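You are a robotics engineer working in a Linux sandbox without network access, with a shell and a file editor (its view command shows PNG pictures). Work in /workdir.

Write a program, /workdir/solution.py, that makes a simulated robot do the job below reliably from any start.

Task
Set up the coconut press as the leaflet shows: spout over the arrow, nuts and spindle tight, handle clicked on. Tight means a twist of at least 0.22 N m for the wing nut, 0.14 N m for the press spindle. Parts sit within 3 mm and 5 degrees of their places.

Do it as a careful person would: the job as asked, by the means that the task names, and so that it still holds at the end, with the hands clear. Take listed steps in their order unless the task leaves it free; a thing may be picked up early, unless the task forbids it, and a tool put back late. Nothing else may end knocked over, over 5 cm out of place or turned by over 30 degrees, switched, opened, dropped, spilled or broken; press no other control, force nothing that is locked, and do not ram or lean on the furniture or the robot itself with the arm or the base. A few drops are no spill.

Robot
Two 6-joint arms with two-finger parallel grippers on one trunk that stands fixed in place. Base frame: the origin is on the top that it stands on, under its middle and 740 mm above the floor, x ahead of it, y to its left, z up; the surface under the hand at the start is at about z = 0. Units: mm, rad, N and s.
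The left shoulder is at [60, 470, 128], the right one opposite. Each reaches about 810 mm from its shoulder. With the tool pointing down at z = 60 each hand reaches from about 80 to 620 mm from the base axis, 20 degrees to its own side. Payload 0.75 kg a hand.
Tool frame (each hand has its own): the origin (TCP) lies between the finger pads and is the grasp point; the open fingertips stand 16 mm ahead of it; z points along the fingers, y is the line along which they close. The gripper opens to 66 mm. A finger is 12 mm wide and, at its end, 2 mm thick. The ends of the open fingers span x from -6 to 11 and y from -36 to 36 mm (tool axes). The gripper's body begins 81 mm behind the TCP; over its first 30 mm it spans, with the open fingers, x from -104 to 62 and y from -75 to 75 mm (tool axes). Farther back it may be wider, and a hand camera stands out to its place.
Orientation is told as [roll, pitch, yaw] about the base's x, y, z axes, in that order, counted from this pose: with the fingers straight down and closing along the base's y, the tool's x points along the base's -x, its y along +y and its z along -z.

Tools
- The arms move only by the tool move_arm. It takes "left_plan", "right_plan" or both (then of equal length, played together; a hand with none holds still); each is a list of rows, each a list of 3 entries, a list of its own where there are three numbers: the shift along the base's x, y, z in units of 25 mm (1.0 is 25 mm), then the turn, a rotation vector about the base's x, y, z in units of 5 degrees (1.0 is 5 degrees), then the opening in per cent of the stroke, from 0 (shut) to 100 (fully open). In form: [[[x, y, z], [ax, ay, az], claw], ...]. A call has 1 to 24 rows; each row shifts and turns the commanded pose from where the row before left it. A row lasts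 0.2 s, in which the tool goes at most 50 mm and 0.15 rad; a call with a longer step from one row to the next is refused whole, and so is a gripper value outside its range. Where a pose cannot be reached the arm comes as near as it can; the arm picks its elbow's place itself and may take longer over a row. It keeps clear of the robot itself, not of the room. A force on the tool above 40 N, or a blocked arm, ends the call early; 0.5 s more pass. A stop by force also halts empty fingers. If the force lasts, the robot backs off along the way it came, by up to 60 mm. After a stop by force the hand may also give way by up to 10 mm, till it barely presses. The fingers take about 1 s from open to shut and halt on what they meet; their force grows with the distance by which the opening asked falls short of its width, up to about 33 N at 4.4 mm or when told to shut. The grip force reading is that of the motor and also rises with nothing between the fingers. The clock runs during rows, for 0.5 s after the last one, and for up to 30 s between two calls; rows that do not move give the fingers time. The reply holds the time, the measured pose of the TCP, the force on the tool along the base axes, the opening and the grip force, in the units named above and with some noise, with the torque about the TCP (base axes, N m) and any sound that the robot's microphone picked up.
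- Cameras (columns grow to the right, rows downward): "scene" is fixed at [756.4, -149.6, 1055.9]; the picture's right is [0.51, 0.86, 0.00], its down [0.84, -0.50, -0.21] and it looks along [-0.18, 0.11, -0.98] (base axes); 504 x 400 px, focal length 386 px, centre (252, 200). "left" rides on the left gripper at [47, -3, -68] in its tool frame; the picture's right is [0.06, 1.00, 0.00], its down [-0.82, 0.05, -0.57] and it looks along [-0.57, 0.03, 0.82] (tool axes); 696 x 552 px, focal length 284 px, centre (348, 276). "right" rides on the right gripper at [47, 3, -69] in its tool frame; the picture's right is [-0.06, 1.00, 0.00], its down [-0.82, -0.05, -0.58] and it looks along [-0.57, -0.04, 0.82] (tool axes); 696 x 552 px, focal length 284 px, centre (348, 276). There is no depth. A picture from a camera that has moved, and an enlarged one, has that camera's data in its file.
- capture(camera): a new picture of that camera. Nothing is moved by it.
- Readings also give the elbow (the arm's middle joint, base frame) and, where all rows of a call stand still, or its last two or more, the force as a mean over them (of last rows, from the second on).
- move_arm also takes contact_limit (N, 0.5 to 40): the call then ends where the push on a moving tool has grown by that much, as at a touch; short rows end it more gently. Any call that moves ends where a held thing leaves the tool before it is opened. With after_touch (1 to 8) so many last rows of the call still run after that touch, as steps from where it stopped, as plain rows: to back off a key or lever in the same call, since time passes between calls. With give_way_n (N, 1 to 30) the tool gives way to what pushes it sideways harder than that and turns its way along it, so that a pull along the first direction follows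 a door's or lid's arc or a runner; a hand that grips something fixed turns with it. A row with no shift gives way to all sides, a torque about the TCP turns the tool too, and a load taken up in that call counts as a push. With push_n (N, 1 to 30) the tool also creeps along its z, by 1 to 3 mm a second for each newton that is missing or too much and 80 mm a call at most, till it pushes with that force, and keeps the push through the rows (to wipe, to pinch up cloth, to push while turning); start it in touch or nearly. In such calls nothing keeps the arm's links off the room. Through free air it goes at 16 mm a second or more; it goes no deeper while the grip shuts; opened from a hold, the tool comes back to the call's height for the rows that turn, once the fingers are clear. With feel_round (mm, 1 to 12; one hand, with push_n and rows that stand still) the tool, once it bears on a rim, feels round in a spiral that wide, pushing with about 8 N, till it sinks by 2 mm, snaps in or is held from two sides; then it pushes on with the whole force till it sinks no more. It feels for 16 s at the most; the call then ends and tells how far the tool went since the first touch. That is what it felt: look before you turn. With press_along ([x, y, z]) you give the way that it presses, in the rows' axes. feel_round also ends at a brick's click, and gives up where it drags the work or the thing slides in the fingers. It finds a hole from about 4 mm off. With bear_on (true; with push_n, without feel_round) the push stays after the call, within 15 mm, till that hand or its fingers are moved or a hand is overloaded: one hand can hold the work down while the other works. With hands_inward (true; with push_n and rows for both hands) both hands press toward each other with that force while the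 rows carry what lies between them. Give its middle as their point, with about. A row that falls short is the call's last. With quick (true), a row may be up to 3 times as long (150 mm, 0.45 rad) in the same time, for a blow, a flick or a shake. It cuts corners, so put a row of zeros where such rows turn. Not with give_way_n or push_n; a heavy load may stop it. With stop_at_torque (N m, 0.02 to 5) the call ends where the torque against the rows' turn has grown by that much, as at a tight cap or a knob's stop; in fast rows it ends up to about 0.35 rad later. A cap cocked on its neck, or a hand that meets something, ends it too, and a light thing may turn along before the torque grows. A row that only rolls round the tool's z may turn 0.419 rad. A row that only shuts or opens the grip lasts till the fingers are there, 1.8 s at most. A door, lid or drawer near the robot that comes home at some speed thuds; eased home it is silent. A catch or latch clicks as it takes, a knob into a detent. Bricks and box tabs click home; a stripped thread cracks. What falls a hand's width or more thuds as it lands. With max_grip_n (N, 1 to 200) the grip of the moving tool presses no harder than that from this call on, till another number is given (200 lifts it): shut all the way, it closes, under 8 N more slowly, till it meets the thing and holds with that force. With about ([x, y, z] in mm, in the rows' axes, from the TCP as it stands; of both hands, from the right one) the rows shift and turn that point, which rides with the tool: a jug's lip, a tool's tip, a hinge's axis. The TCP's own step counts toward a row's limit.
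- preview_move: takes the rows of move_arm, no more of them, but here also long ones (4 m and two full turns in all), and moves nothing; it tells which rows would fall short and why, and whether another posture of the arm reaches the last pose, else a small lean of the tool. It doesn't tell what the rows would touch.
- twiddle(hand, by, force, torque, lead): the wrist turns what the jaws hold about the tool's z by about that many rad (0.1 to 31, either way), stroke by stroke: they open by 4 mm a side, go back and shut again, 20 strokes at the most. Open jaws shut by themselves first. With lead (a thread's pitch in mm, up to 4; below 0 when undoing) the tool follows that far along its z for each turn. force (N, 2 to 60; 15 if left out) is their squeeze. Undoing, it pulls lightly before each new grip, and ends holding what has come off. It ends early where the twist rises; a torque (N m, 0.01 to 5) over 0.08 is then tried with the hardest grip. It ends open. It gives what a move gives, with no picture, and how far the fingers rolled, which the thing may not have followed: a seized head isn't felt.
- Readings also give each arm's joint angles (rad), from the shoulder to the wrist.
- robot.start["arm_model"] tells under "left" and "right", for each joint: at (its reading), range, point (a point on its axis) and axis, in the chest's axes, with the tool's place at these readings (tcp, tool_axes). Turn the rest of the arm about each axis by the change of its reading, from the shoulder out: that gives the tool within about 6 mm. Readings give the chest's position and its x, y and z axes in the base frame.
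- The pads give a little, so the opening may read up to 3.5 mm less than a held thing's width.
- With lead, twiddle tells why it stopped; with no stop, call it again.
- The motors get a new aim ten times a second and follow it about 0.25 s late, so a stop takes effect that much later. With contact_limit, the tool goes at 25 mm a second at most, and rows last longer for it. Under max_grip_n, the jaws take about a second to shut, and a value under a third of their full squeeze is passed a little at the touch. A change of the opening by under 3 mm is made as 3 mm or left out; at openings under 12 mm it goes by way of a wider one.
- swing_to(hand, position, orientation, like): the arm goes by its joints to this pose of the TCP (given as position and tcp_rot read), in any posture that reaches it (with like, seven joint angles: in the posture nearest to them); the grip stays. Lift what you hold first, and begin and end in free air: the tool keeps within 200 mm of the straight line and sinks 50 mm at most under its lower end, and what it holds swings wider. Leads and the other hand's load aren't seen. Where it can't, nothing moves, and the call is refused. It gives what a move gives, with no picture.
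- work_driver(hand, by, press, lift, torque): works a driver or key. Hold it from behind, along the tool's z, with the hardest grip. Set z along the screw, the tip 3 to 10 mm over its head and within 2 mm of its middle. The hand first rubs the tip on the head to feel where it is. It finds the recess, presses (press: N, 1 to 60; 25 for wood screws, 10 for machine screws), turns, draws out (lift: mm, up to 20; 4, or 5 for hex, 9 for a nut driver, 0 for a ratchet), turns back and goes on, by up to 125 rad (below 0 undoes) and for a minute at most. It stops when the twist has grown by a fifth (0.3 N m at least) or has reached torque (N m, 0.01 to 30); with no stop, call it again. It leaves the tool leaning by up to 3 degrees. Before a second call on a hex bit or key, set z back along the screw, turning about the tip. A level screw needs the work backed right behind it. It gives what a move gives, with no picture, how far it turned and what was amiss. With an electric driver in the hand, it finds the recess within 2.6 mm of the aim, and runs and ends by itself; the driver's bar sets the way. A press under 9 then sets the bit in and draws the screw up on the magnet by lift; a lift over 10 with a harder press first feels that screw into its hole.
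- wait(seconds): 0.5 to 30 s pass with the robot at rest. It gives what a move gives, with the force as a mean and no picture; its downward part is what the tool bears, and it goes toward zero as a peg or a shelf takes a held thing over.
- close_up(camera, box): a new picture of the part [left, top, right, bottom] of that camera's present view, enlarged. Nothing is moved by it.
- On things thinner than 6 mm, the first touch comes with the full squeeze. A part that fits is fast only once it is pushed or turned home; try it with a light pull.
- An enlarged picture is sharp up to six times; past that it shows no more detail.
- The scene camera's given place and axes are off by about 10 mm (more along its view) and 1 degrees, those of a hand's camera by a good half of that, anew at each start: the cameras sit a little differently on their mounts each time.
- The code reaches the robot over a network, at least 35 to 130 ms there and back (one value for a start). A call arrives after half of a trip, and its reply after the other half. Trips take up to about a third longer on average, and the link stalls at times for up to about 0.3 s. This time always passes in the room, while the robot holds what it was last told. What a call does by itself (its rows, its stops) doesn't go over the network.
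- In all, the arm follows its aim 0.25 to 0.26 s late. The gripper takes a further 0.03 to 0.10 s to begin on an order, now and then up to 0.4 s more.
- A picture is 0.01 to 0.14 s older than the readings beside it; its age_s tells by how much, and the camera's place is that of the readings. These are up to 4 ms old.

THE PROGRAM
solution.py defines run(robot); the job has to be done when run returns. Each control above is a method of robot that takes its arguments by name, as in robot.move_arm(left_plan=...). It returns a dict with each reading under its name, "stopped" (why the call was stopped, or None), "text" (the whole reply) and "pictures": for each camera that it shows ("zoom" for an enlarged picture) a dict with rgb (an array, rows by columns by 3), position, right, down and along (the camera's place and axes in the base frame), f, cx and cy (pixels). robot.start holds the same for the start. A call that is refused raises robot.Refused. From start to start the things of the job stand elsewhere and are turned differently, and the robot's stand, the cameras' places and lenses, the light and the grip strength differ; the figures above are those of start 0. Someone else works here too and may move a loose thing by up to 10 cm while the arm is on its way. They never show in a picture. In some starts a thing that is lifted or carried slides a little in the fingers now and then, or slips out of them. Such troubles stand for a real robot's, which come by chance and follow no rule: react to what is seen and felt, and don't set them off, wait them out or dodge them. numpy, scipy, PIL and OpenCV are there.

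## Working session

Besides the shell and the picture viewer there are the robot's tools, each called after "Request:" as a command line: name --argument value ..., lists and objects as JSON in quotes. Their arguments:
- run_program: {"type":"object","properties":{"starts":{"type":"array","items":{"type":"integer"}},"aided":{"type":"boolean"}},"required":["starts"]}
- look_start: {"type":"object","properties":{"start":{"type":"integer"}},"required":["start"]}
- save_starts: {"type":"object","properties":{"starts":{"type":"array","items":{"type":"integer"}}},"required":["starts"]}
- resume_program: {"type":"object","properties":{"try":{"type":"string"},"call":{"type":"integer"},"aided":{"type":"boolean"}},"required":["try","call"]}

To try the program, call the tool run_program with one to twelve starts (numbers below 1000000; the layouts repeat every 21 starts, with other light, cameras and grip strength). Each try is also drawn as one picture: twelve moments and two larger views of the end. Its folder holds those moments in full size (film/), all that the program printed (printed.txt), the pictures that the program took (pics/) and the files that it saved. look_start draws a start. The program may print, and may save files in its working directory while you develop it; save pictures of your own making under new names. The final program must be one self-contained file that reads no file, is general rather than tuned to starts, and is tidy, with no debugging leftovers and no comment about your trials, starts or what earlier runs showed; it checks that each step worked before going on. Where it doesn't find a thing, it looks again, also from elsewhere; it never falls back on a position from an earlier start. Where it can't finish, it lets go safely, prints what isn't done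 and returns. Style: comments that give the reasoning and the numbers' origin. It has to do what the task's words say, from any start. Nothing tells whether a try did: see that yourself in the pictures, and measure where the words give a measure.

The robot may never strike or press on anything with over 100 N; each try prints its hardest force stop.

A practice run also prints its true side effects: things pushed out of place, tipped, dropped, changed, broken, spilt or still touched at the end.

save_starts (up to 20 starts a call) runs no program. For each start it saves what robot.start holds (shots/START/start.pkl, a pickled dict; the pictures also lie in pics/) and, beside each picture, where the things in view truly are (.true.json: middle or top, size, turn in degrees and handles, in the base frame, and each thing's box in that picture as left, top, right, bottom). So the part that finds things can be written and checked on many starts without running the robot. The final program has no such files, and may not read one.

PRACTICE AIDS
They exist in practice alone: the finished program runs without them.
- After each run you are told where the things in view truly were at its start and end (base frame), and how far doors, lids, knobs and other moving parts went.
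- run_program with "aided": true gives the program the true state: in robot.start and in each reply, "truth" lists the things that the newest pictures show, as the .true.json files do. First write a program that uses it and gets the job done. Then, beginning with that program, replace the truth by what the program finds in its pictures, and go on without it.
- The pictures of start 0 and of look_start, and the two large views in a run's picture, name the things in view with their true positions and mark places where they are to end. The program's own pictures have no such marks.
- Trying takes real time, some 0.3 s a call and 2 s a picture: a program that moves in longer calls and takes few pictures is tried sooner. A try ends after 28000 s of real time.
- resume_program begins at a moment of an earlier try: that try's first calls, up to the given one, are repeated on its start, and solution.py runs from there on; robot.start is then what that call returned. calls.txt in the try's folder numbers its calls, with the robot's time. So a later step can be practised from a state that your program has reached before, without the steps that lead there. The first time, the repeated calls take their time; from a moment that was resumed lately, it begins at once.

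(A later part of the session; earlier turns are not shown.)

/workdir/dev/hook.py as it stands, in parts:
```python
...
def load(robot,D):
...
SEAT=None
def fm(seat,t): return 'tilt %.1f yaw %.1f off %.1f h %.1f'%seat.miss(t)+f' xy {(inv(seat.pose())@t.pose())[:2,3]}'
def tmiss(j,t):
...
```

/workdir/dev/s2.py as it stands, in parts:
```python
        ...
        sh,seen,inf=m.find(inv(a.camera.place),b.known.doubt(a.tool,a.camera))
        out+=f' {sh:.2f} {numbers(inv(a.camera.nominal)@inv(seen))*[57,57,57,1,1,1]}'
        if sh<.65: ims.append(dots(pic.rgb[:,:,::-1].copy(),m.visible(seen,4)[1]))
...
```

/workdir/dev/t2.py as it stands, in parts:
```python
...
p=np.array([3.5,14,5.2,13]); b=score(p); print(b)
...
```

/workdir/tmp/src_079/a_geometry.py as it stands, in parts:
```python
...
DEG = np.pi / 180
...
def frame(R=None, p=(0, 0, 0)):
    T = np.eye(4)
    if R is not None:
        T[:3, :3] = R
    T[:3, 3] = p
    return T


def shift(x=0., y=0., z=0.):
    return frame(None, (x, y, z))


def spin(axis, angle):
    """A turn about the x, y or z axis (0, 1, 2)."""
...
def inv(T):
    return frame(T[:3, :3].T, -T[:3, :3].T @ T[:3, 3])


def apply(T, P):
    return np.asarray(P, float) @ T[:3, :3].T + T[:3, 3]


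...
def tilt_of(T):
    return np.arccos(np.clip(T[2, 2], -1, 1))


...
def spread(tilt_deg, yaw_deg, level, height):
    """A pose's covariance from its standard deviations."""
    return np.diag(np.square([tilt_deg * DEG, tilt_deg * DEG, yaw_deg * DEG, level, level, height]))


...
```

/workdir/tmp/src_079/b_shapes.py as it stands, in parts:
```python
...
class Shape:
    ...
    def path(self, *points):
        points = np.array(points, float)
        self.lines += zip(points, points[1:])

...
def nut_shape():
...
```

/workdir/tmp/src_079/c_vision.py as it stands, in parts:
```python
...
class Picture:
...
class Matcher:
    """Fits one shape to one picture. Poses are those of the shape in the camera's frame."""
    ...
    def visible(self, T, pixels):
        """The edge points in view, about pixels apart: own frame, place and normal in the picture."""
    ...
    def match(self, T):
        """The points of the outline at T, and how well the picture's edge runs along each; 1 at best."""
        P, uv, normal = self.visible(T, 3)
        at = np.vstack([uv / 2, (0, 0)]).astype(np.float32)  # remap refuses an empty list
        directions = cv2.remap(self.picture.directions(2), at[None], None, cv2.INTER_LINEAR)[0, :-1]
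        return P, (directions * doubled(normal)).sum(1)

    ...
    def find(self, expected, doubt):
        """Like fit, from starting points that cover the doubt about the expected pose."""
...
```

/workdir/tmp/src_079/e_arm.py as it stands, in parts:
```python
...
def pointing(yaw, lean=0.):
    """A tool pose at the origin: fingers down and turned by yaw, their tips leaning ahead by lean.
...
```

```bash
cd /workdir && cat > dev/ns.py <<'E'
"per part: number of looks while lowering, presses and feels"
import sys,glob,re,collections
for run in sys.argv[1:]:
  for d in sorted(glob.glob(f'runs/{run}_*')):
    cur=None; out=[]
    for l in open(d+'/printed.txt'):
        m=re.match(r'\[(\d+)\] take (.*?) (left|right) lean (\S+)',l)
        if m: cur=dict(n=m[1],name=m[2],arm=m[3][0],lean=m[4],looks=0,press=0,feel=0,free=0); out.append(cur)
        elif cur and 'to free place' in l: cur['free']=1
        elif cur and re.match(r'\s+\[\d+\] %s tilt'%cur['arm'],l): cur['looks']+=1
        elif cur and 'pressed' in l and 'feel' in l: cur['feel']+=1
        elif cur and 'pressed 3' in l: cur['press']+=1
        elif 'SEATED' in l: cur=None
    print(d[5:],' | '.join(f"{c['name'][-3:]} {c['arm']} {c['lean']} L{c['looks']} p{c['press']} f{c['feel']}" for c in out if not c['free'] and c['name'] in('wing nut','spindle')))
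E
python dev/ns.py 060 062 066 067 069 070 071 078
```

```text
060_start35 nut l 30/0 L3 p0 f0 | nut l 0/0 L3 p0 f0 | dle l 20/0 L3 p0 f0
060_start36 nut l 30/0 L3 p0 f0 | nut l 0/0 L3 p0 f0 | dle l 20/0 L3 p0 f0
060_start37 nut l 25/0 L3 p0 f0 | nut l 5/0 L3 p0 f0 | dle l 20/0 L3 p0 f0
060_start38 nut l 30/0 L3 p0 f0 | nut l 10/0 L3 p0 f0 | dle l 20/0 L3 p0 f0
060_start39 nut l 25/0 L3 p0 f0 | nut l 0/0 L6 p1 f0 | dle l 10/0 L3 p0 f0
060_start40 nut l 25/0 L3 p0 f0 | nut l 10/0 L3 p0 f0 | dle l 20/0 L3 p0 f0
060_start42 nut l 25/0 L4 p1 f0 | nut l 0/0 L3 p0 f0 | dle l 20/0 L3 p0 f0
060_start43 nut l 25/0 L3 p0 f0 | nut l 10/0 L3 p0 f0 | dle l 20/0 L3 p0 f0
062_start48 nut l 25/0 L3 p0 f0
062_start49 nut l 25/0 L3 p0 f0 | nut l 0/0 L5 p0 f0 | dle l 20/0 L3 p0 f0
062_start50 nut l 30/0 L3 p0 f0 | nut l 5/0 L3 p0 f0 | dle l 20/0 L3 p0 f0
062_start51 nut l 30/0 L3 p0 f0 | nut l 0/0 L3 p0 f0 | dle l 20/0 L3 p0 f0
062_start52 nut l 25/0 L3 p0 f0 | nut l 5/0 L3 p0 f0 | dle l 20/0 L3 p0 f0
062_start53 nut l 30/0 L3 p0 f0 | nut l 0/0 L3 p0 f0 | dle l 20/0 L3 p0 f0
062_start54 nut l 20/0 L3 p0 f0 | nut l 5/0 L3 p0 f0 | dle l 20/0 L3 p0 f0
062_start55 nut l 25/0 L3 p0 f0 | nut l 0/0 L3 p0 f0 | dle l 20/0 L6 p1 f0
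066_start56 nut l 25/0 L7 p2 f0 | nut l 0/0 L3 p0 f0 | dle l 20/0 L3 p0 f0
066_start57 nut l 25/0 L3 p0 f0 | nut l 0/0 L6 p1 f0 | dle l 20/0 L3 p0 f0
066_start58 nut l 25/0 L3 p0 f0 | nut l 5/0 L3 p0 f0 | dle l 20/0 L3 p0 f0
066_start59 nut l 30/0 L3 p0 f0 | nut l 5/0 L3 p0 f0 | dle l 20/0 L3 p0 f0
066_start60 nut l 20/0 L3 p0 f0 | nut l 0/0 L3 p0 f0 | dle l 10/0 L3 p0 f0
066_start61 nut l 25/0 L3 p0 f0 | nut l 10/0 L3 p0 f0 | dle l 20/0 L3 p0 f0
066_start63 nut l 25/0 L3 p0 f0 | nut l 0/0 L3 p0 f0 | dle l 20/0 L3 p0 f0
066_start64 nut l 25/0 L3 p0 f0 | nut l 0/0 L3 p0 f0 | dle l 20/0 L3 p0 f0
066_start65 nut l 25/0 L3 p0 f0 | nut l 10/0 L3 p0 f0 | dle l 20/0 L3 p0 f0
066_start66 nut l 35/0 L6 p1 f0 | nut l 25/0 L3 p0 f0 | dle l 30/0 L3 p0 f0
066_start67 nut l 25/0 L3 p0 f0 | nut l 5/0 L3 p0 f0 | dle l 20/0 L3 p0 f0
066_start68 nut l 25/0 L3 p0 f0 | nut l 0/0 L3 p0 f0 | dle l 20/0 L3 p0 f0
067_start69 nut l 25/0 L3 p0 f0 | nut l 10/0 L3 p0 f0 | dle l 20/0 L3 p0 f0
067_start70 nut l 25/0 L3 p0 f0 | nut l 0/0 L3 p0 f0 | dle l 20/0 L3 p0 f0
067_start71 nut l 30/0 L3 p0 f0 | nut l 0/0 L3 p0 f0 | dle l 20/0 L3 p0 f0
067_start73 nut l 30/0 L3 p0 f0 | nut l 0/0 L3 p0 f0 | dle l 20/0 L3 p0 f0
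067_start78 nut l 30/0 L3 p0 f0 | nut l 0/0 L3 p0 f0 | dle l 20/0 L3 p0 f0
067_start87 nut l 35/0 L3 p0 f0 | nut l 25/0 L3 p0 f0 | dle l 30/0 L3 p0 f0
069_start72 nut l 30/0 L3 p0 f0 | nut l 5/0 L3 p0 f0 | dle l 20/0 L3 p0 f0
069_start74 nut l 25/0 L4 p1 f0 | nut l 5/0 L3 p0 f0 | dle l 20/0 L3 p0 f0
069_start75 nut l 25/0 L0 p0 f0 | nut l 20/0 L3 p0 f0 | nut l 5/0 L3 p0 f0 | dle l 20/0 L3 p0 f0
069_start76 nut l 20/0 L3 p0 f0 | nut l 5/0 L0 p0 f0 | nut l 0/0 L3 p0 f0 | dle l 20/0 L3 p0 f0
069_start77 nut l 25/0 L4 p1 f0 | nut l 0/0 L3 p0 f0 | dle l 20/0 L3 p0 f0
069_start79 nut l 25/0 L3 p0 f0 | nut l 5/0 L3 p0 f0 | dle l 20/0 L3 p0 f0
069_start80 nut l 30/0 L3 p0 f0 | nut l 5/0 L3 p0 f0 | dle l 20/0 L3 p0 f0
069_start81 nut l 25/0 L3 p0 f0 | nut l 5/0 L3 p0 f0 | dle l 10/0 L4 p1 f0
069_start82 nut l 25/0 L3 p0 f0 | nut l 0/0 L3 p0 f0 | dle l 20/0 L3 p0 f0
069_start84 nut l 25/0 L4 p1 f0 | nut l 0/0 L3 p0 f0 | dle l 20/0 L3 p0 f0
069_start85 nut l 25/0 L3 p0 f0 | nut l 0/0 L3 p0 f0 | dle l 20/0 L3 p0 f0
069_start87 nut l 35/0 L3 p0 f0 | nut l 25/0 L6 p1 f0 | dle l 30/0 L3 p0 f0
070_start1001 nut l 30/0 L6 p1 f0 | nut l 0/0 L3 p0 f0 | dle l 20/0 L3 p0 f0
070_start1002 
070_start1003 nut l 25/0 L3 p0 f0 | nut l 5/0 L3 p0 f0 | dle l 20/0 L3 p0 f0
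070_start1004 nut l 30/0 L3 p0 f0 | nut l 0/0 L3 p0 f0 | dle l 20/0 L3 p0 f0
070_start1005 nut l 25/0 L7 p1 f0 | nut l 0/0 L3 p0 f0 | dle l 20/0 L3 p0 f0
070_start1006 nut l 25/0 L3 p0 f0 | nut l 10/0 L3 p0 f0 | dle l 20/0 L3 p0 f0
070_start1008 nut l 25/0 L3 p0 f0 | nut l 0/0 L3 p0 f0 | dle l 20/0 L3 p0 f0
070_start1009 nut l 25/0 L3 p0 f0 | nut l 10/0 L3 p0 f0 | dle l 20/0 L3 p0 f0
070_start1010 nut l 25/0 L3 p0 f0 | nut l 10/0 L3 p0 f0 | dle l 20/0 L3 p0 f0
070_start1011 nut l 40/0 L3 p0 f0 | nut l 10/0 L3 p0 f0 | dle l 30/0 L3 p0 f0
070_start1012 nut l 25/0 L3 p0 f0 | nut l 0/0 L3 p0 f0 | dle l 20/0 L3 p0 f0
070_start1013 nut l 25/0 L3 p0 f0 | nut l 5/0 L3 p0 f0 | dle l 20/0 L3 p0 f0
071_start1002 nut l 25/0 L6 p1 f0 | nut l 0/0 L3 p0 f0 | dle l 20/0 L4 p1 f0
071_start1014 nut l 25/0 L3 p0 f0 | nut l 10/0 L3 p0 f0 | dle l 20/0 L3 p0 f0
071_start1015 nut l 25/0 L3 p0 f0 | nut l 0/0 L3 p0 f0 | dle l 20/0 L3 p0 f0
071_start1016 nut l 30/0 L3 p0 f0 | nut l 5/0 L3 p0 f0 | dle l 20/0 L3 p0 f0
071_start1017 nut l 30/0 L3 p0 f0 | nut l 0/0 L3 p0 f0 | dle l 20/0 L3 p0 f0
071_start1018 nut l 25/0 L3 p0 f0 | nut l 0/0 L3 p0 f0 | dle l 20/0 L3 p0 f0
071_start1019 nut l 30/0 L3 p0 f0 | nut l 5/0 L3 p0 f0 | dle l 20/0 L3 p0 f0
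071_start1020 nut l 25/0 L3 p0 f0 | nut l 5/0 L3 p0 f0 | dle l 20/0 L3 p0 f0
071_start1021 nut l 25/0 L3 p0 f0 | nut l 0/0 L3 p0 f0 | dle l 20/0 L3 p0 f0
071_start1023 nut l 25/0 L3 p0 f0 | nut l 0/0 L3 p0 f0 | dle l 20/0 L3 p0 f0
071_start1032 nut l 35/0 L3 p0 f0 | nut l 25/0 L3 p0 f0 | dle l 30/0 L3 p0 f0
071_start1044 nut l 25/0 L4 p1 f0 | nut l 0/0 L3 p0 f0 | dle l 20/0 L3 p0 f0
078_start1032 nut l 35/0 L3 p0 f0 | nut l 25/0 L3 p0 f0 | dle l 30/0 L3 p0 f0
078_start206 nut l 30/0 L3 p0 f0 | nut l 10/0 L3 p0 f0 | dle l 20/0 L5 p0 f0
078_start209 nut l 20/0 L3 p0 f0 | nut l 0/0 L3 p0 f0 | dle l 10/0 L3 p0 f0
078_start211 nut l 25/0 L3 p0 f0 | nut l 10/0 L3 p0 f0 | dle l 20/0 L3 p0 f0
078_start212 nut l 25/0 L4 p1 f0 | nut l 10/0 L3 p0 f0 | dle l 20/0 L6 p1 f0
078_start213 nut l 35/0 L3 p0 f0 | nut l 20/0 L3 p0 f0 | dle l 30/0 L3 p0 f0
078_start214 nut l 25/0 L8 p1 f1 | nut l 5/0 L3 p0 f0 | dle l 20/0 L3 p0 f0
078_start215 nut l 25/0 L3 p0 f0 | nut l 5/0 L3 p0 f0 | dle l 20/0 L3 p0 f0
078_start216 nut l 25/0 L3 p0 f0 | nut l 10/0 L3 p0 f0 | dle l 20/0 L3 p0 f0
078_start217 nut l 25/0 L3 p0 f0 | nut l 0/0 L3 p0 f0 | dle l 20/0 L3 p0 f0
078_start218 nut l 30/0 L3 p0 f0 | nut l 5/0 L3 p0 f0 | dle l 20/0 L3 p0 f0
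078_start219 nut l 30/0 L3 p0 f0 | nut l 0/0 L3 p0 f0 | dle l 20/0 L3 p0 f0
```

```bash
cd /workdir && ls runs/079_start228 | head; sed -n 370,445p runs/079_start228/calls.txt | cut -c1-220; cat runs/079_start228/printed.txt | head -30; grep -n -A22 "take wing nut" runs/078_start214/printed.txt | head -60 | cut -c1-200
```

```text
calls.txt
film
film.png
pics
printed.txt
solution.py
370 603.0 s move_arm
371 603.1 s close_up
372 604.6 s move_arm
373 610.0 s move_arm
374 610.2 s close_up
375 611.7 s move_arm
376 612.5 s move_arm
377 613.4 s move_arm
378 613.5 s close_up
379 614.7 s move_arm
380 615.6 s move_arm
381 616.4 s move_arm
382 617.3 s move_arm
383 618.1 s move_arm
384 619.0 s move_arm
385 619.8 s move_arm
386 620.7 s move_arm
387 621.5 s move_arm
388 622.4 s move_arm
389 623.2 s move_arm
390 624.1 s move_arm
391 625.1 s move_arm
392 625.2 s close_up
393 626.7 s move_arm
394 626.9 s close_up
395 628.2 s move_arm
396 629.0 s move_arm
397 629.9 s move_arm
398 630.7 s move_arm
399 631.6 s move_arm
400 632.5 s move_arm
401 633.4 s move_arm
402 634.2 s move_arm
403 635.1 s move_arm
404 635.9 s move_arm
405 636.8 s move_arm
406 637.6 s move_arm
407 638.5 s move_arm
408 639.5 s move_arm
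409 640.3 s move_arm
410 641.2 s move_arm
411 642.0 s move_arm
412 642.2 s close_up
413 644.0 s move_arm
414 644.9 s swing_to
415 645.0 s close_up
416 650.9 s move_arm
417 651.8 s move_arm
418 652.7 s move_arm
419 653.5 s move_arm
420 654.5 s move_arm
421 655.4 s move_arm
422 655.5 s close_up
423 656.1 s close_up
424 657.5 s move_arm
425 658.4 s move_arm
426 659.2 s move_arm
427 660.1 s move_arm
428 661.0 s move_arm
429 661.9 s move_arm
430 668.2 s move_arm
431 669.1 s swing_to
432 670.0 s swing_to
433 671.0 s move_arm
434 672.4 s move_arm
435 677.3 s move_arm
436 678.2 s move_arm
437 679.0 s swing_to
438 680.9 s move_arm
439 686.0 s move_arm
440 686.8 s move_arm
441 687.0 s close_up
442 695.5 s move_arm
443 699.8 s move_arm
444 700.8 s move_arm
445 701.1 s close_up
Mishap: the wing nut is not in the hand as it was.
Mishap: the wing nut is out of reach.
Mishap: the wing nut is out of reach.
Mishap: the wing nut was not found.
Mishap: the wing nut is out of reach.
Gave up: the wing nut is out of reach. Not done: wing nut, wing nut, spindle, handle, the last check.
64:[298] take wing nut left lean 25/0 at [579.4 335.9  29. ]
65-   gap 36.7 32.8
66-   [315] l tilt 0.1 yaw 0.0 off 3.0 h 22.1 xy [-1.8  2.4] f [-3.6, 5.5, -1.9]
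67-   [318] left sees base 0.00 n5 NO moved [0. 0. 0.] [0. 0. 0.] err [-1.7 -3.9  0. ] yaw -0.2 tilt 0.0/0
68-   [318] l tilt 0.4 yaw 0.0 off 0.9 h 16.9 xy [-0.6  0.7] f [1.1, -3.1, 1.2]
69-   [333] left sees wing nut 0.78 n207 moved [ 7.7  0.4 -0.3] [-0.1  2.2 -0. ] err [-1.8 -3.5  0.7] yaw -1.4 tilt 7.5/9
70-   [333] left sees base 0.00 n4 NO moved [0. 0. 0.] [0. 0. 0.] err [-1.7 -3.9  0. ] yaw -0.2 tilt 0.0/0
71-   [333] l tilt 7.5 yaw 0.0 off 1.1 h 10.5 xy [-2.2 -1.2] f [-1.7, 2.6, -1.4]
72-   [335] pressed 3 {}
73-   [336] left sees base 0.00 n4 NO moved [0. 0. 0.] [0. 0. 0.] err [-1.7 -3.9  0. ] yaw -0.2 tilt 0.0/0
74-   [336] l tilt 9.9 yaw 0.0 off 2.9 h 10.6 xy [-4.1 -2.5] f [-1.1, 0.8, 2.1]
75-   [342] left sees wing nut 0.79 n209 moved [-6.  -0.1 -0.1] [ 0.  -1.8 -0. ] err [-2.1 -3.7  0.3] yaw -2.0 tilt 5.1/7
76-   [342] left sees base 0.00 n3 NO moved [0. 0. 0.] [0. 0. 0.] err [-1.7 -3.9  0. ] yaw -0.2 tilt 0.0/0
77-   [342] l tilt 5.1 yaw 0.0 off 1.1 h 14.5 xy [1.5 1.4] f [1.6, -2.0, 1.1]
78-   [355] left sees wing nut 0.81 n206 moved [ 4.4  0.1 -0. ] [-0.1  2.1 -1. ] err [-2.4 -3.6  1.1] yaw -1.6 tilt 4.9/5
79-   [355] left sees base 0.00 n2 NO moved [0. 0. 0.] [0. 0. 0.] err [-1.7 -3.9  0. ] yaw -0.2 tilt 0.0/0
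80-   [355] l tilt 4.9 yaw 0.0 off 1.5 h 10.2 xy [-1.9 -1.6] f [-1.2, 2.1, -0.4]
81-   [361] left sees base 0.00 n6 NO moved [0. 0. 0.] [0. 0. 0.] err [-1.7 -3.9  0. ] yaw -0.2 tilt 0.0/0
82-   [361] l tilt 0.9 yaw 0.0 off 0.8 h 16.7 xy [-0.3  0.8] f [-1.9, 3.5, -2.2]
83-   [362] r tilt 0.8 yaw 0.0 off 0.9 h 16.5 xy [-0.5  0.8] f [-1.9, 3.5, -2.2]
84-   [372] pressed 4 {'feel_round': 2}
85-   [373] left sees base 0.00 n0 NO moved [0. 0. 0.] [0. 0. 0.] err [-1.7 -3.9  0. ] yaw -0.3 tilt 0.0/0
86-   [373] l tilt 0.8 yaw 0.0 off 0.4 h 8.0 xy [0.2 0.1] f [-0.2, 2.7, -5.2]
--
102:[469] take wing nut left lean 5/0 at [576.3 260.8  29. ]
103-   [482] left sees wing nut 0.81 n214 moved [-0.1 -0.4  0.4] [ 1.6 -0.2 -0. ] err [-0.5 -4.7 -0.3] yaw 0.1 tilt 0.6/1
104-   gap 36.7 32.7
105-   [486] l tilt 0.4 yaw 0.0 off 0.5 h 23.2 xy [ 0.2 -0.5] f [1.8, -4.4, 1.5]
106-   [489] l tilt 0.6 yaw 0.0 off 1.1 h 13.8 xy [-0.5  1.1] f [1.7, -3.4, 1.2]
107-   [497] l tilt 0.1 yaw 0.0 off 0.2 h 8.1 xy [0.2 0. ] f [0.6, -2.1, 1.8]
108-   [500] SEATED wing nut tilt 0.2 yaw 0.0 off 0.2 h 8.0 xy [ 0.1 -0. ] TRUE rel [  6.  72. 170.] yaw -48.0 tilt 0
109-   [504] SEATED wing nut tilt 0.2 yaw 0.0 off 0.2 h 8.0 xy [0.1 0. ] TRUE rel [  6.  72. 170.] yaw -48.0 tilt 0
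110-   [509] left sees base 0.53 n165 moved [ 0.1 -0.1  0.1] [-0.1  0.  -0.5] err [-1.6 -3.9  0. ] yaw -0.3 tilt 0.0/0
111-   [509] SEATED wing nut tilt 0.4 yaw 0.0 off 0.3 h 7.5 xy [ 0.1 -0.1] TRUE rel [  6.  72. 169.] yaw -133.0 tilt 0
112-   [516] left sees base 0.52 n164 moved [ 0.1 -0.   0.1] [-0.2  0.1 -0.5] err [-1.6 -3.9 -0. ] yaw -0.3 tilt 0.0/0
113-   [516] SEATED wing nut tilt 0.4 yaw 0.0 off 0.3 h 6.9 xy [ 0.2 -0.1] TRUE rel [  6.  72. 169.] yaw 47.0 tilt 0
114-   [521] left sees base 0.54 n170 moved [ 0.2 -0.1  0.2] [-0.   0.  -0.7] err [-1.6 -3.9 -0. ] yaw -0.3 tilt 0.0/0
115-   [521] SEATED wing nut tilt 0.4 yaw 0.0 off 0.3 h 6.4 xy [ 0.2 -0.1] TRUE rel [  6.  72. 168.] yaw -133.0 tilt 0
116-   [526] SEATED wing nut tilt 0.2 yaw 0.0 off 0.1 h 5.6 xy [ 0.1 -0. ] TRUE rel [  6.  72. 167.] yaw 47.0 tilt 0
117-   [547] SEATED wing nut tilt 0.3 yaw 0.0 off 0.0 h 3.1 xy [ 0. -0.] TRUE rel [  6.  72. 165.] yaw 48.0 tilt 0
118-   [564] SEATED wing nut tilt 0.3 yaw 0.0 off 0.1 h 0.8 xy [0.1 0. ] TRUE rel [  6.  72. 162.] yaw 49.0 tilt 0
119-   [566] STOPPED stopped in row 10 (left hand): the torque grew by the amount asked; the commanded pose is now the measured one
120-   stroke False q5 0.23 twist 0.02 gap 36.7
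121-   [569] SEATED wing nut tilt 0.3 yaw 0.0 off 0.2 h 0.5 xy [0.1 0. ] TRUE rel [  6.  72. 162.] yaw -56.0 tilt 0
122-   [569] tighten drag 0.08: 0.05/23.8 0.02/23.8 0.06/23.8 0.07/23.8 0.19/24.1 0.11/24.1 0.19/24.5 0.45/24.8 -> True lean 0
123-   [586] left sees base 0.48 n143 NO moved [-0.1 -0.1 -0.1] [-0.1 -0.6 -0.7] err [-1.6 -3.8 -0. ] yaw -0.3 tilt 0.0/0
124-   [586] SEATED wing nut tilt 0.1 yaw 0.0 off 0.2 h 0.8 xy [-0.2  0.1] TRUE rel [  6.  72. 162.] yaw -57.0 tilt 0
```

```bash
cd /workdir && ls runs/079_start228/pics | awk 'NR>100 && NR<190' | tr '\n' ' '; echo; cat dev/b206.py; cat dev/lib0.py | head -30; sed -n 1,163p src/c_vision.py
```

```text
156_zoom.json 156_zoom.png 161_zoom.json 161_zoom.png 164_zoom.json 164_zoom.png 175_zoom.json 175_zoom.png 184_zoom.json 184_zoom.png 190_zoom.json 190_zoom.png 194_zoom.json 194_zoom.png 206_zoom.json 206_zoom.png 209_zoom.json 209_zoom.png 213_zoom.json 213_zoom.png 220_zoom.json 220_zoom.png 225_zoom.json 225_zoom.png 229_zoom.json 229_zoom.png 233_zoom.json 233_zoom.png 238_zoom.json 238_zoom.png 240_zoom.json 240_zoom.png 248_zoom.json 248_zoom.png 266_zoom.json 266_zoom.png 281_zoom.json 281_zoom.png 287_zoom.json 287_zoom.png 292_zoom.json 292_zoom.png 296_zoom.json 296_zoom.png 301_zoom.json 301_zoom.png 304_zoom.json 304_zoom.png 328_zoom.json 328_zoom.png 330_zoom.json 330_zoom.png 355_zoom.json 355_zoom.png 359_zoom.json 359_zoom.png 366_zoom.json 366_zoom.png 370_zoom.json 370_zoom.png 375_zoom.json 375_zoom.png 380_zoom.json 380_zoom.png 386_zoom.json 386_zoom.png 387_zoom.json 387_zoom.png 394_zoom.json 394_zoom.png 395_zoom.json 395_zoom.png 398_zoom.json 398_zoom.png 404_zoom.json 404_zoom.png 407_zoom.json 407_zoom.png 414_zoom.json 414_zoom.png 417_zoom.json 417_zoom.png 421_zoom.json 421_zoom.png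 435_zoom.json 435_zoom.png 437_zoom.json 437_zoom.png 456_zoom.json 
import glob,json,sys
exec(''.join(open(f).read() for f in sorted(glob.glob('/workdir/src/[a-z]_*.py'))))
np.set_printoptions(precision=1,suppress=True,linewidth=200)
def pic(n):
    d=json.load(open(f'runs/072_start206/pics/{n:03d}_zoom.json')); d['rgb']=cv2.imread(f'runs/072_start206/pics/{n:03d}_zoom.png')[:,:,::-1]; return d
out=[]
for n in (252,276,297,324):
    d=pic(n)
    p=Picture(d); B=shift(370,34,22); view=inv(p.read)
    sh,T,_=Matcher(p,basket_shape()).find(view@B,spread(5.,.1,15.,15.))
    im=(255*(p.rgb[:,:,::-1]/255.)**.5).astype(np.uint8).copy()
    m=Matcher(p,bundle_shape(),[(basket_shape(),T,0.)])
    def dots(uv,c):
        for u in uv: cv2.circle(im,(int(u[0]*16),int(u[1]*16)),14,c,-1,cv2.LINE_AA,4)
    dots(Matcher(p,basket_shape()).visible(T,9)[1],(0,255,0))
    s2,U,_=m.find(T,3*spread(.1,1.,3.,.3))
    dots(m.visible(U,12)[1],(0,0,255))
    if n==324: dots(m.visible(T@shift(-2,-4),12)[1],(255,255,0))
    print(n,sh,s2,numbers(inv(T)@U)[3:])
    out.append(im)
cv2.imwrite('tmp/m.png',np.vstack([np.hstack(out[:2]),np.hstack(out[2:])]))
import numpy as np, cv2, pickle
from scipy.spatial.transform import Rotation as Rot
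np.set_printoptions(precision=2,suppress=True,linewidth=160)
R0=np.diag([-1.,1,-1])
def rv(v): return Rot.from_rotvec(np.asarray(v,float)).as_matrix()
def vr(R): return Rot.from_matrix(R).as_rotvec()
def rpy2R(a): return Rot.from_euler('xyz',a).as_matrix()@R0
def R2rpy(R): return Rot.from_matrix(R@R0).as_euler('xyz')
def Rz(d): return rv([0,0,np.radians(d)])
SH={'left':np.array([60,470,128.]),'right':np.array([60,-470,128.])}
def ori(h,p,yaw,tilt):
    "fingers down, yaw in deg, then leaned outward (away from the shoulder) by tilt"
    d=np.array(p[:2])-SH[h][:2]; d/=np.linalg.norm(d)
    ax=np.array([d[1],-d[0],0])
    return rv(ax*np.radians(tilt))@Rz(yaw)@R0
def azim(h,p): return np.degrees(np.arctan2(p[1]-SH[h][1],p[0]-SH[h][0]))
class Bot:
    def __init__(s,robot):
        s.r=robot; s.o=robot.start; s.cmd={}; s.g={'left':100,'right':100}; s.log=[]
        for h in('left','right'):
            s.cmd[h]=s.pose(h); s.g[h]=min(100,s.o[h+'_finger_gap']/0.659)
    def pose(s,h): return np.array(s.o[h+'_position']),rpy2R(s.o[h+'_tcp_rot'])
    def show(s,h,tag=''):
        o=s.o; print(tag,h,'t',o['time'],o[h+'_position'],np.degrees(o[h+'_tcp_rot']).round(1),'F',o[h+'_ft_force'],o[h+'_torque'],'gap',o[h+'_finger_gap'],o[h+'_finger_force'],o['stopped'] or '', 'cmd-act',(s.cmd[h][0]-s.pose(h)[0]).round(1))
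    def go(s,h,p=None,R=None,g=None,step=30,hold=0,tag=None,**k):
        p0,R0_=s.cmd[h]; p=p0 if p is None else np.array(p,float); R=R0_ if R is None else R
        if g is not None: s.g[h]=g
        w=vr(R@R0_.T); n=int(max(1,np.ceil(np.linalg.norm(p-p0)/step),np.ceil(np.linalg.norm(w)/0.12)))
        rows=[[list((p-p0)/n/25),list(np.degrees(w)/n/5),s.g[h]]]*n+[[[0,0,0],[0,0,0],s.g[h]]]*hold
        for i in range(0,len(rows),24):
# ---------------------------------------------------------------- pictures

def doubled(normal):
    """Each direction with its angle doubled, so that an edge counts alike from both sides."""
    return np.c_[normal[:, 0] ** 2 - normal[:, 1] ** 2, 2 * normal[:, 0] * normal[:, 1]].astype(np.float32)


class Picture:
    def __init__(self, data):
        self.rgb = np.asarray(data['rgb'])
        self.f, self.centre = data['f'], np.array([data['cx'], data['cy']]) - .5
        axes = np.stack([data['right'], data['down'], data['along']], 1)
        self.read = frame(Rotation.from_matrix(axes).as_matrix(), data['position'])
        self.size = np.array(self.rgb.shape[1::-1])
        # On a log scale an edge in the shade counts like one in the light. Colour gets more
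        # weight than brightness, since the edge of a shadow has little of it.
        log = np.log(self.rgb.astype(np.float32) + 25)
        grey = log.mean(2, keepdims=True)
        self.log = .7 * grey + 2 * (log - grey)
        self.cache = {}

    def project(self, P):
        return self.centre + self.f * P[..., :2] / np.maximum(P[..., 2:], 1e-3)

    def gradients(self, blur):
        if blur not in self.cache:
            smooth = cv2.GaussianBlur(self.log, (0, 0), blur)
            self.cache[blur] = [cv2.Sobel(smooth, -1, *d, scale=.31 * blur) for d in ((1, 0), (0, 1))]
        return self.cache[blur]

    def directions(self, cell):
        """Per cell of pixels, the edges' direction as a doubled angle; of length 1 for a clear edge."""
        if ('directions', cell) not in self.cache:
            gx, gy = self.gradients(max(1., .6 * cell))
            z = (gx * gx - gy * gy).sum(2) + 2j * (gx * gy).sum(2)
            z = z / (np.abs(z) + .1 ** 2)
            z = cv2.GaussianBlur(np.dstack([z.real, z.imag]), (0, 0), .5 * cell)
            self.cache['directions', cell] = z[::cell, ::cell].copy()
        return self.cache['directions', cell]

    def nearest_edges(self, uv, normal, reach):
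        """For each point the way along its normal to the likeliest edge, and that edge's clearness."""
        s = np.arange(-int(reach) - 2, int(reach) + 3, dtype=np.float32)
        at = (uv[:, None] + s[None, :, None] * normal[:, None]).astype(np.float32)
        gx, gy = (cv2.remap(g, at[..., 0], at[..., 1], cv2.INTER_CUBIC)
                  for g in self.gradients(1. if reach < 6 else 1.5))
        nx, ny = normal[:, 0, None, None], normal[:, 1, None, None]
        # An edge counts only where it runs within 30 degrees of the expected one.
        g = np.sqrt(np.maximum(((gx * nx + gy * ny) ** 2 - 3 * (gy * nx - gx * ny) ** 2).sum(2), 0))
        mid = g[:, 1:-1]
        clear = (mid >= g[:, :-2]) * (mid > g[:, 2:]) * mid ** 2 / (mid ** 2 + .08 ** 2)
        k = (clear * mid ** .25 * np.exp(-.5 * (s[1:-1] / (.6 * reach)) ** 2)).argmax(1)
        rows = np.arange(len(uv))
        a, b, c = g[rows, k], g[rows, k + 1], g[rows, k + 2]
        return s[k + 1] + np.clip(.5 * (a - c) / np.minimum(a - 2 * b + c, -1e-9), -.5, .5), clear[rows, k]

    def best_shift(self, uv, normal, reach, cell):
        """The shift of up to reach pixels that lays an outline best on the edges, and the match."""
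        r = int(reach / cell) + 1
        field = np.pad(self.directions(cell), ((r + 1, r + 1), (r + 1, r + 1), (0, 0)))
        total = np.zeros((2 * r + 1, 2 * r + 1), np.float32)
        for (u, v), want in zip(np.round(uv / cell).astype(int) + 1, doubled(normal)):
            total += field[v:v + 2 * r + 1, u:u + 2 * r + 1] @ want
        v, u = np.unravel_index(total.argmax(), total.shape)
        return np.array([u - r, v - r]) * cell, total[v, u] / (len(uv) + 10)


class Matcher:
    """Fits one shape to one picture. Poses are those of the shape in the camera's frame."""

    def __init__(self, picture, shape, screens=()):
        self.picture, self.shape, self.screens = picture, shape, screens

    def visible(self, T, pixels):
        """The edge points in view, about pixels apart: own frame, place and normal in the picture."""
        pic, eye = self.picture, inv(T)[:3, 3]
        P, tangent = self.shape.outline(eye, max(pixels * norm(eye) / pic.f, .3))
        C = apply(T, P)
        uv = pic.project(C)
        normal = unit((pic.project(C + .05 * tangent @ T[:3, :3].T) - uv)[:, ::-1] * (1, -1))
        seen = (C[:, 2] > 10) & (uv > 3).all(1) & (uv < pic.size - 4).all(1) & ~self.shape.hides(P, eye)
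        for shape, place, skin in self.screens:
            seen[seen] = ~shape.hides(apply(inv(place), C[seen]), inv(place)[:3, 3], skin)
        return P[seen], uv[seen], normal[seen]

    def rates(self, T, P, way):
        """How many pixels each point moves along its way, per small motion of the shape."""
        C = apply(T, P)
        g = np.c_[way, -(way * C[:, :2]).sum(1) / C[:, 2]] * self.picture.f / C[:, 2:] @ T[:3, :3]
        return np.c_[np.cross(P, g), g]

    def match(self, T):
        """The points of the outline at T, and how well the picture's edge runs along each; 1 at best."""
        P, uv, normal = self.visible(T, 3)
        at = np.vstack([uv / 2, (0, 0)]).astype(np.float32)  # remap refuses an empty list
        directions = cv2.remap(self.picture.directions(2), at[None], None, cv2.INTER_LINEAR)[0, :-1]
        return P, (directions * doubled(normal)).sum(1)

    def slide(self, T, doubt, reach, cell):
        """T moved by the best shift in the picture, in the way that its covariance makes likeliest."""
        P, uv, normal = self.visible(T, 2.5 * cell)
        if len(P) < 8:
            return 0., T
        step, match = self.picture.best_shift(uv, normal, reach, cell)
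        J = np.array([self.rates(T, P, np.tile(way, (len(P), 1))).mean(0) for way in np.eye(2)])
        return match, T @ motion(doubt @ J.T @ np.linalg.solve(J @ doubt @ J.T + 1e-3 * np.eye(2), step))

    def fit(self, T, expected, doubt, reach):
        """Draws T onto the edges. Gives the share of the outline found, the pose and its information."""
        prior = np.linalg.inv(doubt + 1e-10 * np.eye(6))
        for reach in np.maximum(reach * .7 ** np.arange(7), 3):
            P, uv, normal = self.visible(T, 4)
            if len(P) < 12:
                return 0., T, np.zeros((6, 6))
            # The shapes are true to about 0.2 mm, the edges to about a pixel.
            noise = np.hypot(1., .2 * self.picture.f / np.median(apply(T, P)[:, 2]))
            off, clear = self.picture.nearest_edges(uv, normal, max(reach, 2 * noise))
            J, x = self.rates(T, P, normal), np.zeros(6)
            for scale in (.6, .6, .3, .3, .3):
                miss = (off - J @ x) / max(scale * reach, noise)
                weight = clear / (1 + miss ** 2) ** 2 / (2 * noise) ** 2
                information = J.T @ (J * weight[:, None])
                x = np.linalg.solve(information + prior, J.T @ (weight * off) + prior @ numbers(inv(T) @ expected))
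            T = T @ motion(x)
        # Points that crowd together, as on a ring seen edge-on, count as one.
        count = 1 / KDTree(uv).query_ball_point(uv, 2., return_length=True)
        return count @ (clear * np.exp(-.5 * ((off - J @ x) / noise) ** 2)) / (count.sum() + 9), T, information

    def guesses(self, expected, doubt, P, normal):
        """A few poses whose edges run like the picture's: the best of random draws, bred from coarse to fine."""
        pic, random = self.picture, np.random.default_rng(0)
        J, prior = self.rates(expected, P, normal), np.linalg.inv(doubt + 1e-10 * np.eye(6))
        reach = np.sqrt(np.percentile(((J @ doubt) * J).sum(1), 90))
        best, brood, scatter = np.zeros((1, 6)), 6000, doubt
        for cell in [cell for cell in (12, 8, 8, 5, 5) if cell < reach / 1.5] + [3, 3, 2, 2]:
            steps = random.multivariate_normal(np.zeros(6), scatter, brood * len(best), check_valid='ignore')
            X = np.vstack([best, np.repeat(best, brood, 0) + steps])
            moved = P @ Rotation.from_rotvec(-X[:, :3]).as_matrix() + X[:, None, 3:]
            at = (pic.project(apply(expected, moved)) / cell).astype(np.float32)
            match = (cv2.remap(pic.directions(cell), at, None, cv2.INTER_LINEAR) * doubled(normal)).sum((1, 2))
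            best = X[np.argsort(.01 * ((X @ prior) * X).sum(1) - match / (len(P) + 10))[:100]]
            brood, scatter = 14, np.linalg.inv(2 * prior + J.T @ J / len(P) / (.4 * cell) ** 2)
        unlike = []
        for x in best:
            if all(norm(J @ (x - y)) > 3 * np.sqrt(len(P)) for y in unlike):
                unlike.append(x)
        return [expected @ motion(x) for x in unlike[:4]]

    def find(self, expected, doubt):
        """Like fit, from starting points that cover the doubt about the expected pose."""
        def worth(found):
            """A fit far from the expected pose may lie on the wrong edges, so it has to be that much better."""
            way = numbers(inv(expected) @ found[1])
            return found[0] - .015 * way @ np.linalg.solve(doubt + 1e-10 * np.eye(6), way)

        P, _, normal = self.visible(expected, 6)
        if len(P) < 8:
            return 0., expected, np.zeros((6, 6))
        some = slice(None, None, 1 + len(P) // 120)
        fits = [self.fit(T, expected, doubt, 7) for T in self.guesses(expected, doubt, P[some], normal[some])]
        return max([self.fit(expected, expected, doubt, 8), *fits], key=worth)
```

```bash
cd /workdir && cat > dev/n228.py <<'E'
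import glob,json,sys,os
exec(''.join(open(f).read() for f in sorted(glob.glob('/workdir/src/[a-z]_*.py'))))
np.set_printoptions(precision=1,suppress=True,linewidth=200)
CAM=frame(Rotation.from_matrix(np.array([[.06,1,0],[-.82,.05,-.57],[-.57,.03,.82]]).T).as_matrix(),(47,-3,-68))
out=[]
for f in sorted(glob.glob('runs/079_start228/pics/4[0-6]*_zoom.json')):
    d=json.load(open(f)); d['rgb']=cv2.imread(f[:-4]+'png')[:,:,::-1]; p=Picture(d)
    G=shift(0,0,17)@spin(2,90*DEG)@pointing(0,25*DEG)@shift(-3,0,-8)
    m=Matcher(p,nut_shape()); sh,T,_=m.find(inv(CAM)@inv(G),spread(10.,5.,6.,6.))
    H=CAM@T; W=p.read@T
    print(os.path.basename(f),f'{sh:.2f}','grip point in tool',apply(H,(0,0,17)),'world',W[:3,3],'tilt %.1f'%(tilt_of(W)/DEG),'pivot %.1f'%(np.arctan2(H[0,2],-H[2,2])/DEG))
    im=p.rgb[:,:,::-1].copy()
    for u in m.visible(T,9)[1]: cv2.circle(im,(int(u[0]*16),int(u[1]*16)),14,(0,255,0),-1,cv2.LINE_AA,4)
    cv2.putText(im,os.path.basename(f)[:3],(5,30),0,1,(0,0,255),2); out.append(cv2.resize(im,(464,368)))
out+=[out[0]*0]*(-len(out)%4)
cv2.imwrite('tmp/m.png',np.vstack([np.hstack(out[k:k+4]) for k in range(0,len(out),4)]))
E
python dev/n228.py
```

```text
404_zoom.json 0.18 grip point in tool [14.9 -1.8 12.2] world [532.8 291.7  79.2] tilt 1.7 pivot -23.1
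407_zoom.json 0.82 grip point in tool [-0.2  1.2 37. ] world [567.  297.3  30.3] tilt 6.4 pivot -19.8
414_zoom.json 0.79 grip point in tool [-0.9  2.  12.1] world [564.3 299.9  48.9] tilt 7.0 pivot -19.8
417_zoom.json 0.74 grip point in tool [-0.9  2.1 12.2] world [347.9 -60.6 180.4] tilt 7.5 pivot -19.6
421_zoom.json 0.76 grip point in tool [-0.9  2.1 12.2] world [351.  -58.9 174.2] tilt 7.4 pivot -19.7
435_zoom.json 0.77 grip point in tool [ 1.1  2.  13.1] world [352.7 -62.7 171.6] tilt 8.2 pivot -19.4
437_zoom.json 0.76 grip point in tool [ 1.1  2.  13. ] world [351.4 -60.5 176.6] tilt 8.2 pivot -19.4
456_zoom.json 0.79 grip point in tool [ 2.8  2.  13.4] world [351.5 -58.7 168.9] tilt 7.2 pivot -18.7
459_zoom.json 0.76 grip point in tool [ 2.9  2.  13.7] world [351.2 -58.9 167.7] tilt 5.2 pivot -22.7
466_zoom.json 0.76 grip point in tool [ 2.9  2.  13.9] world [352.2 -57.4 173.4] tilt 5.1 pivot -26.0
467_zoom.json 0.27 grip point in tool [9.6 9.  7. ] world [ 405.2 -134.3  248.7] tilt 82.8 pivot -23.8
```

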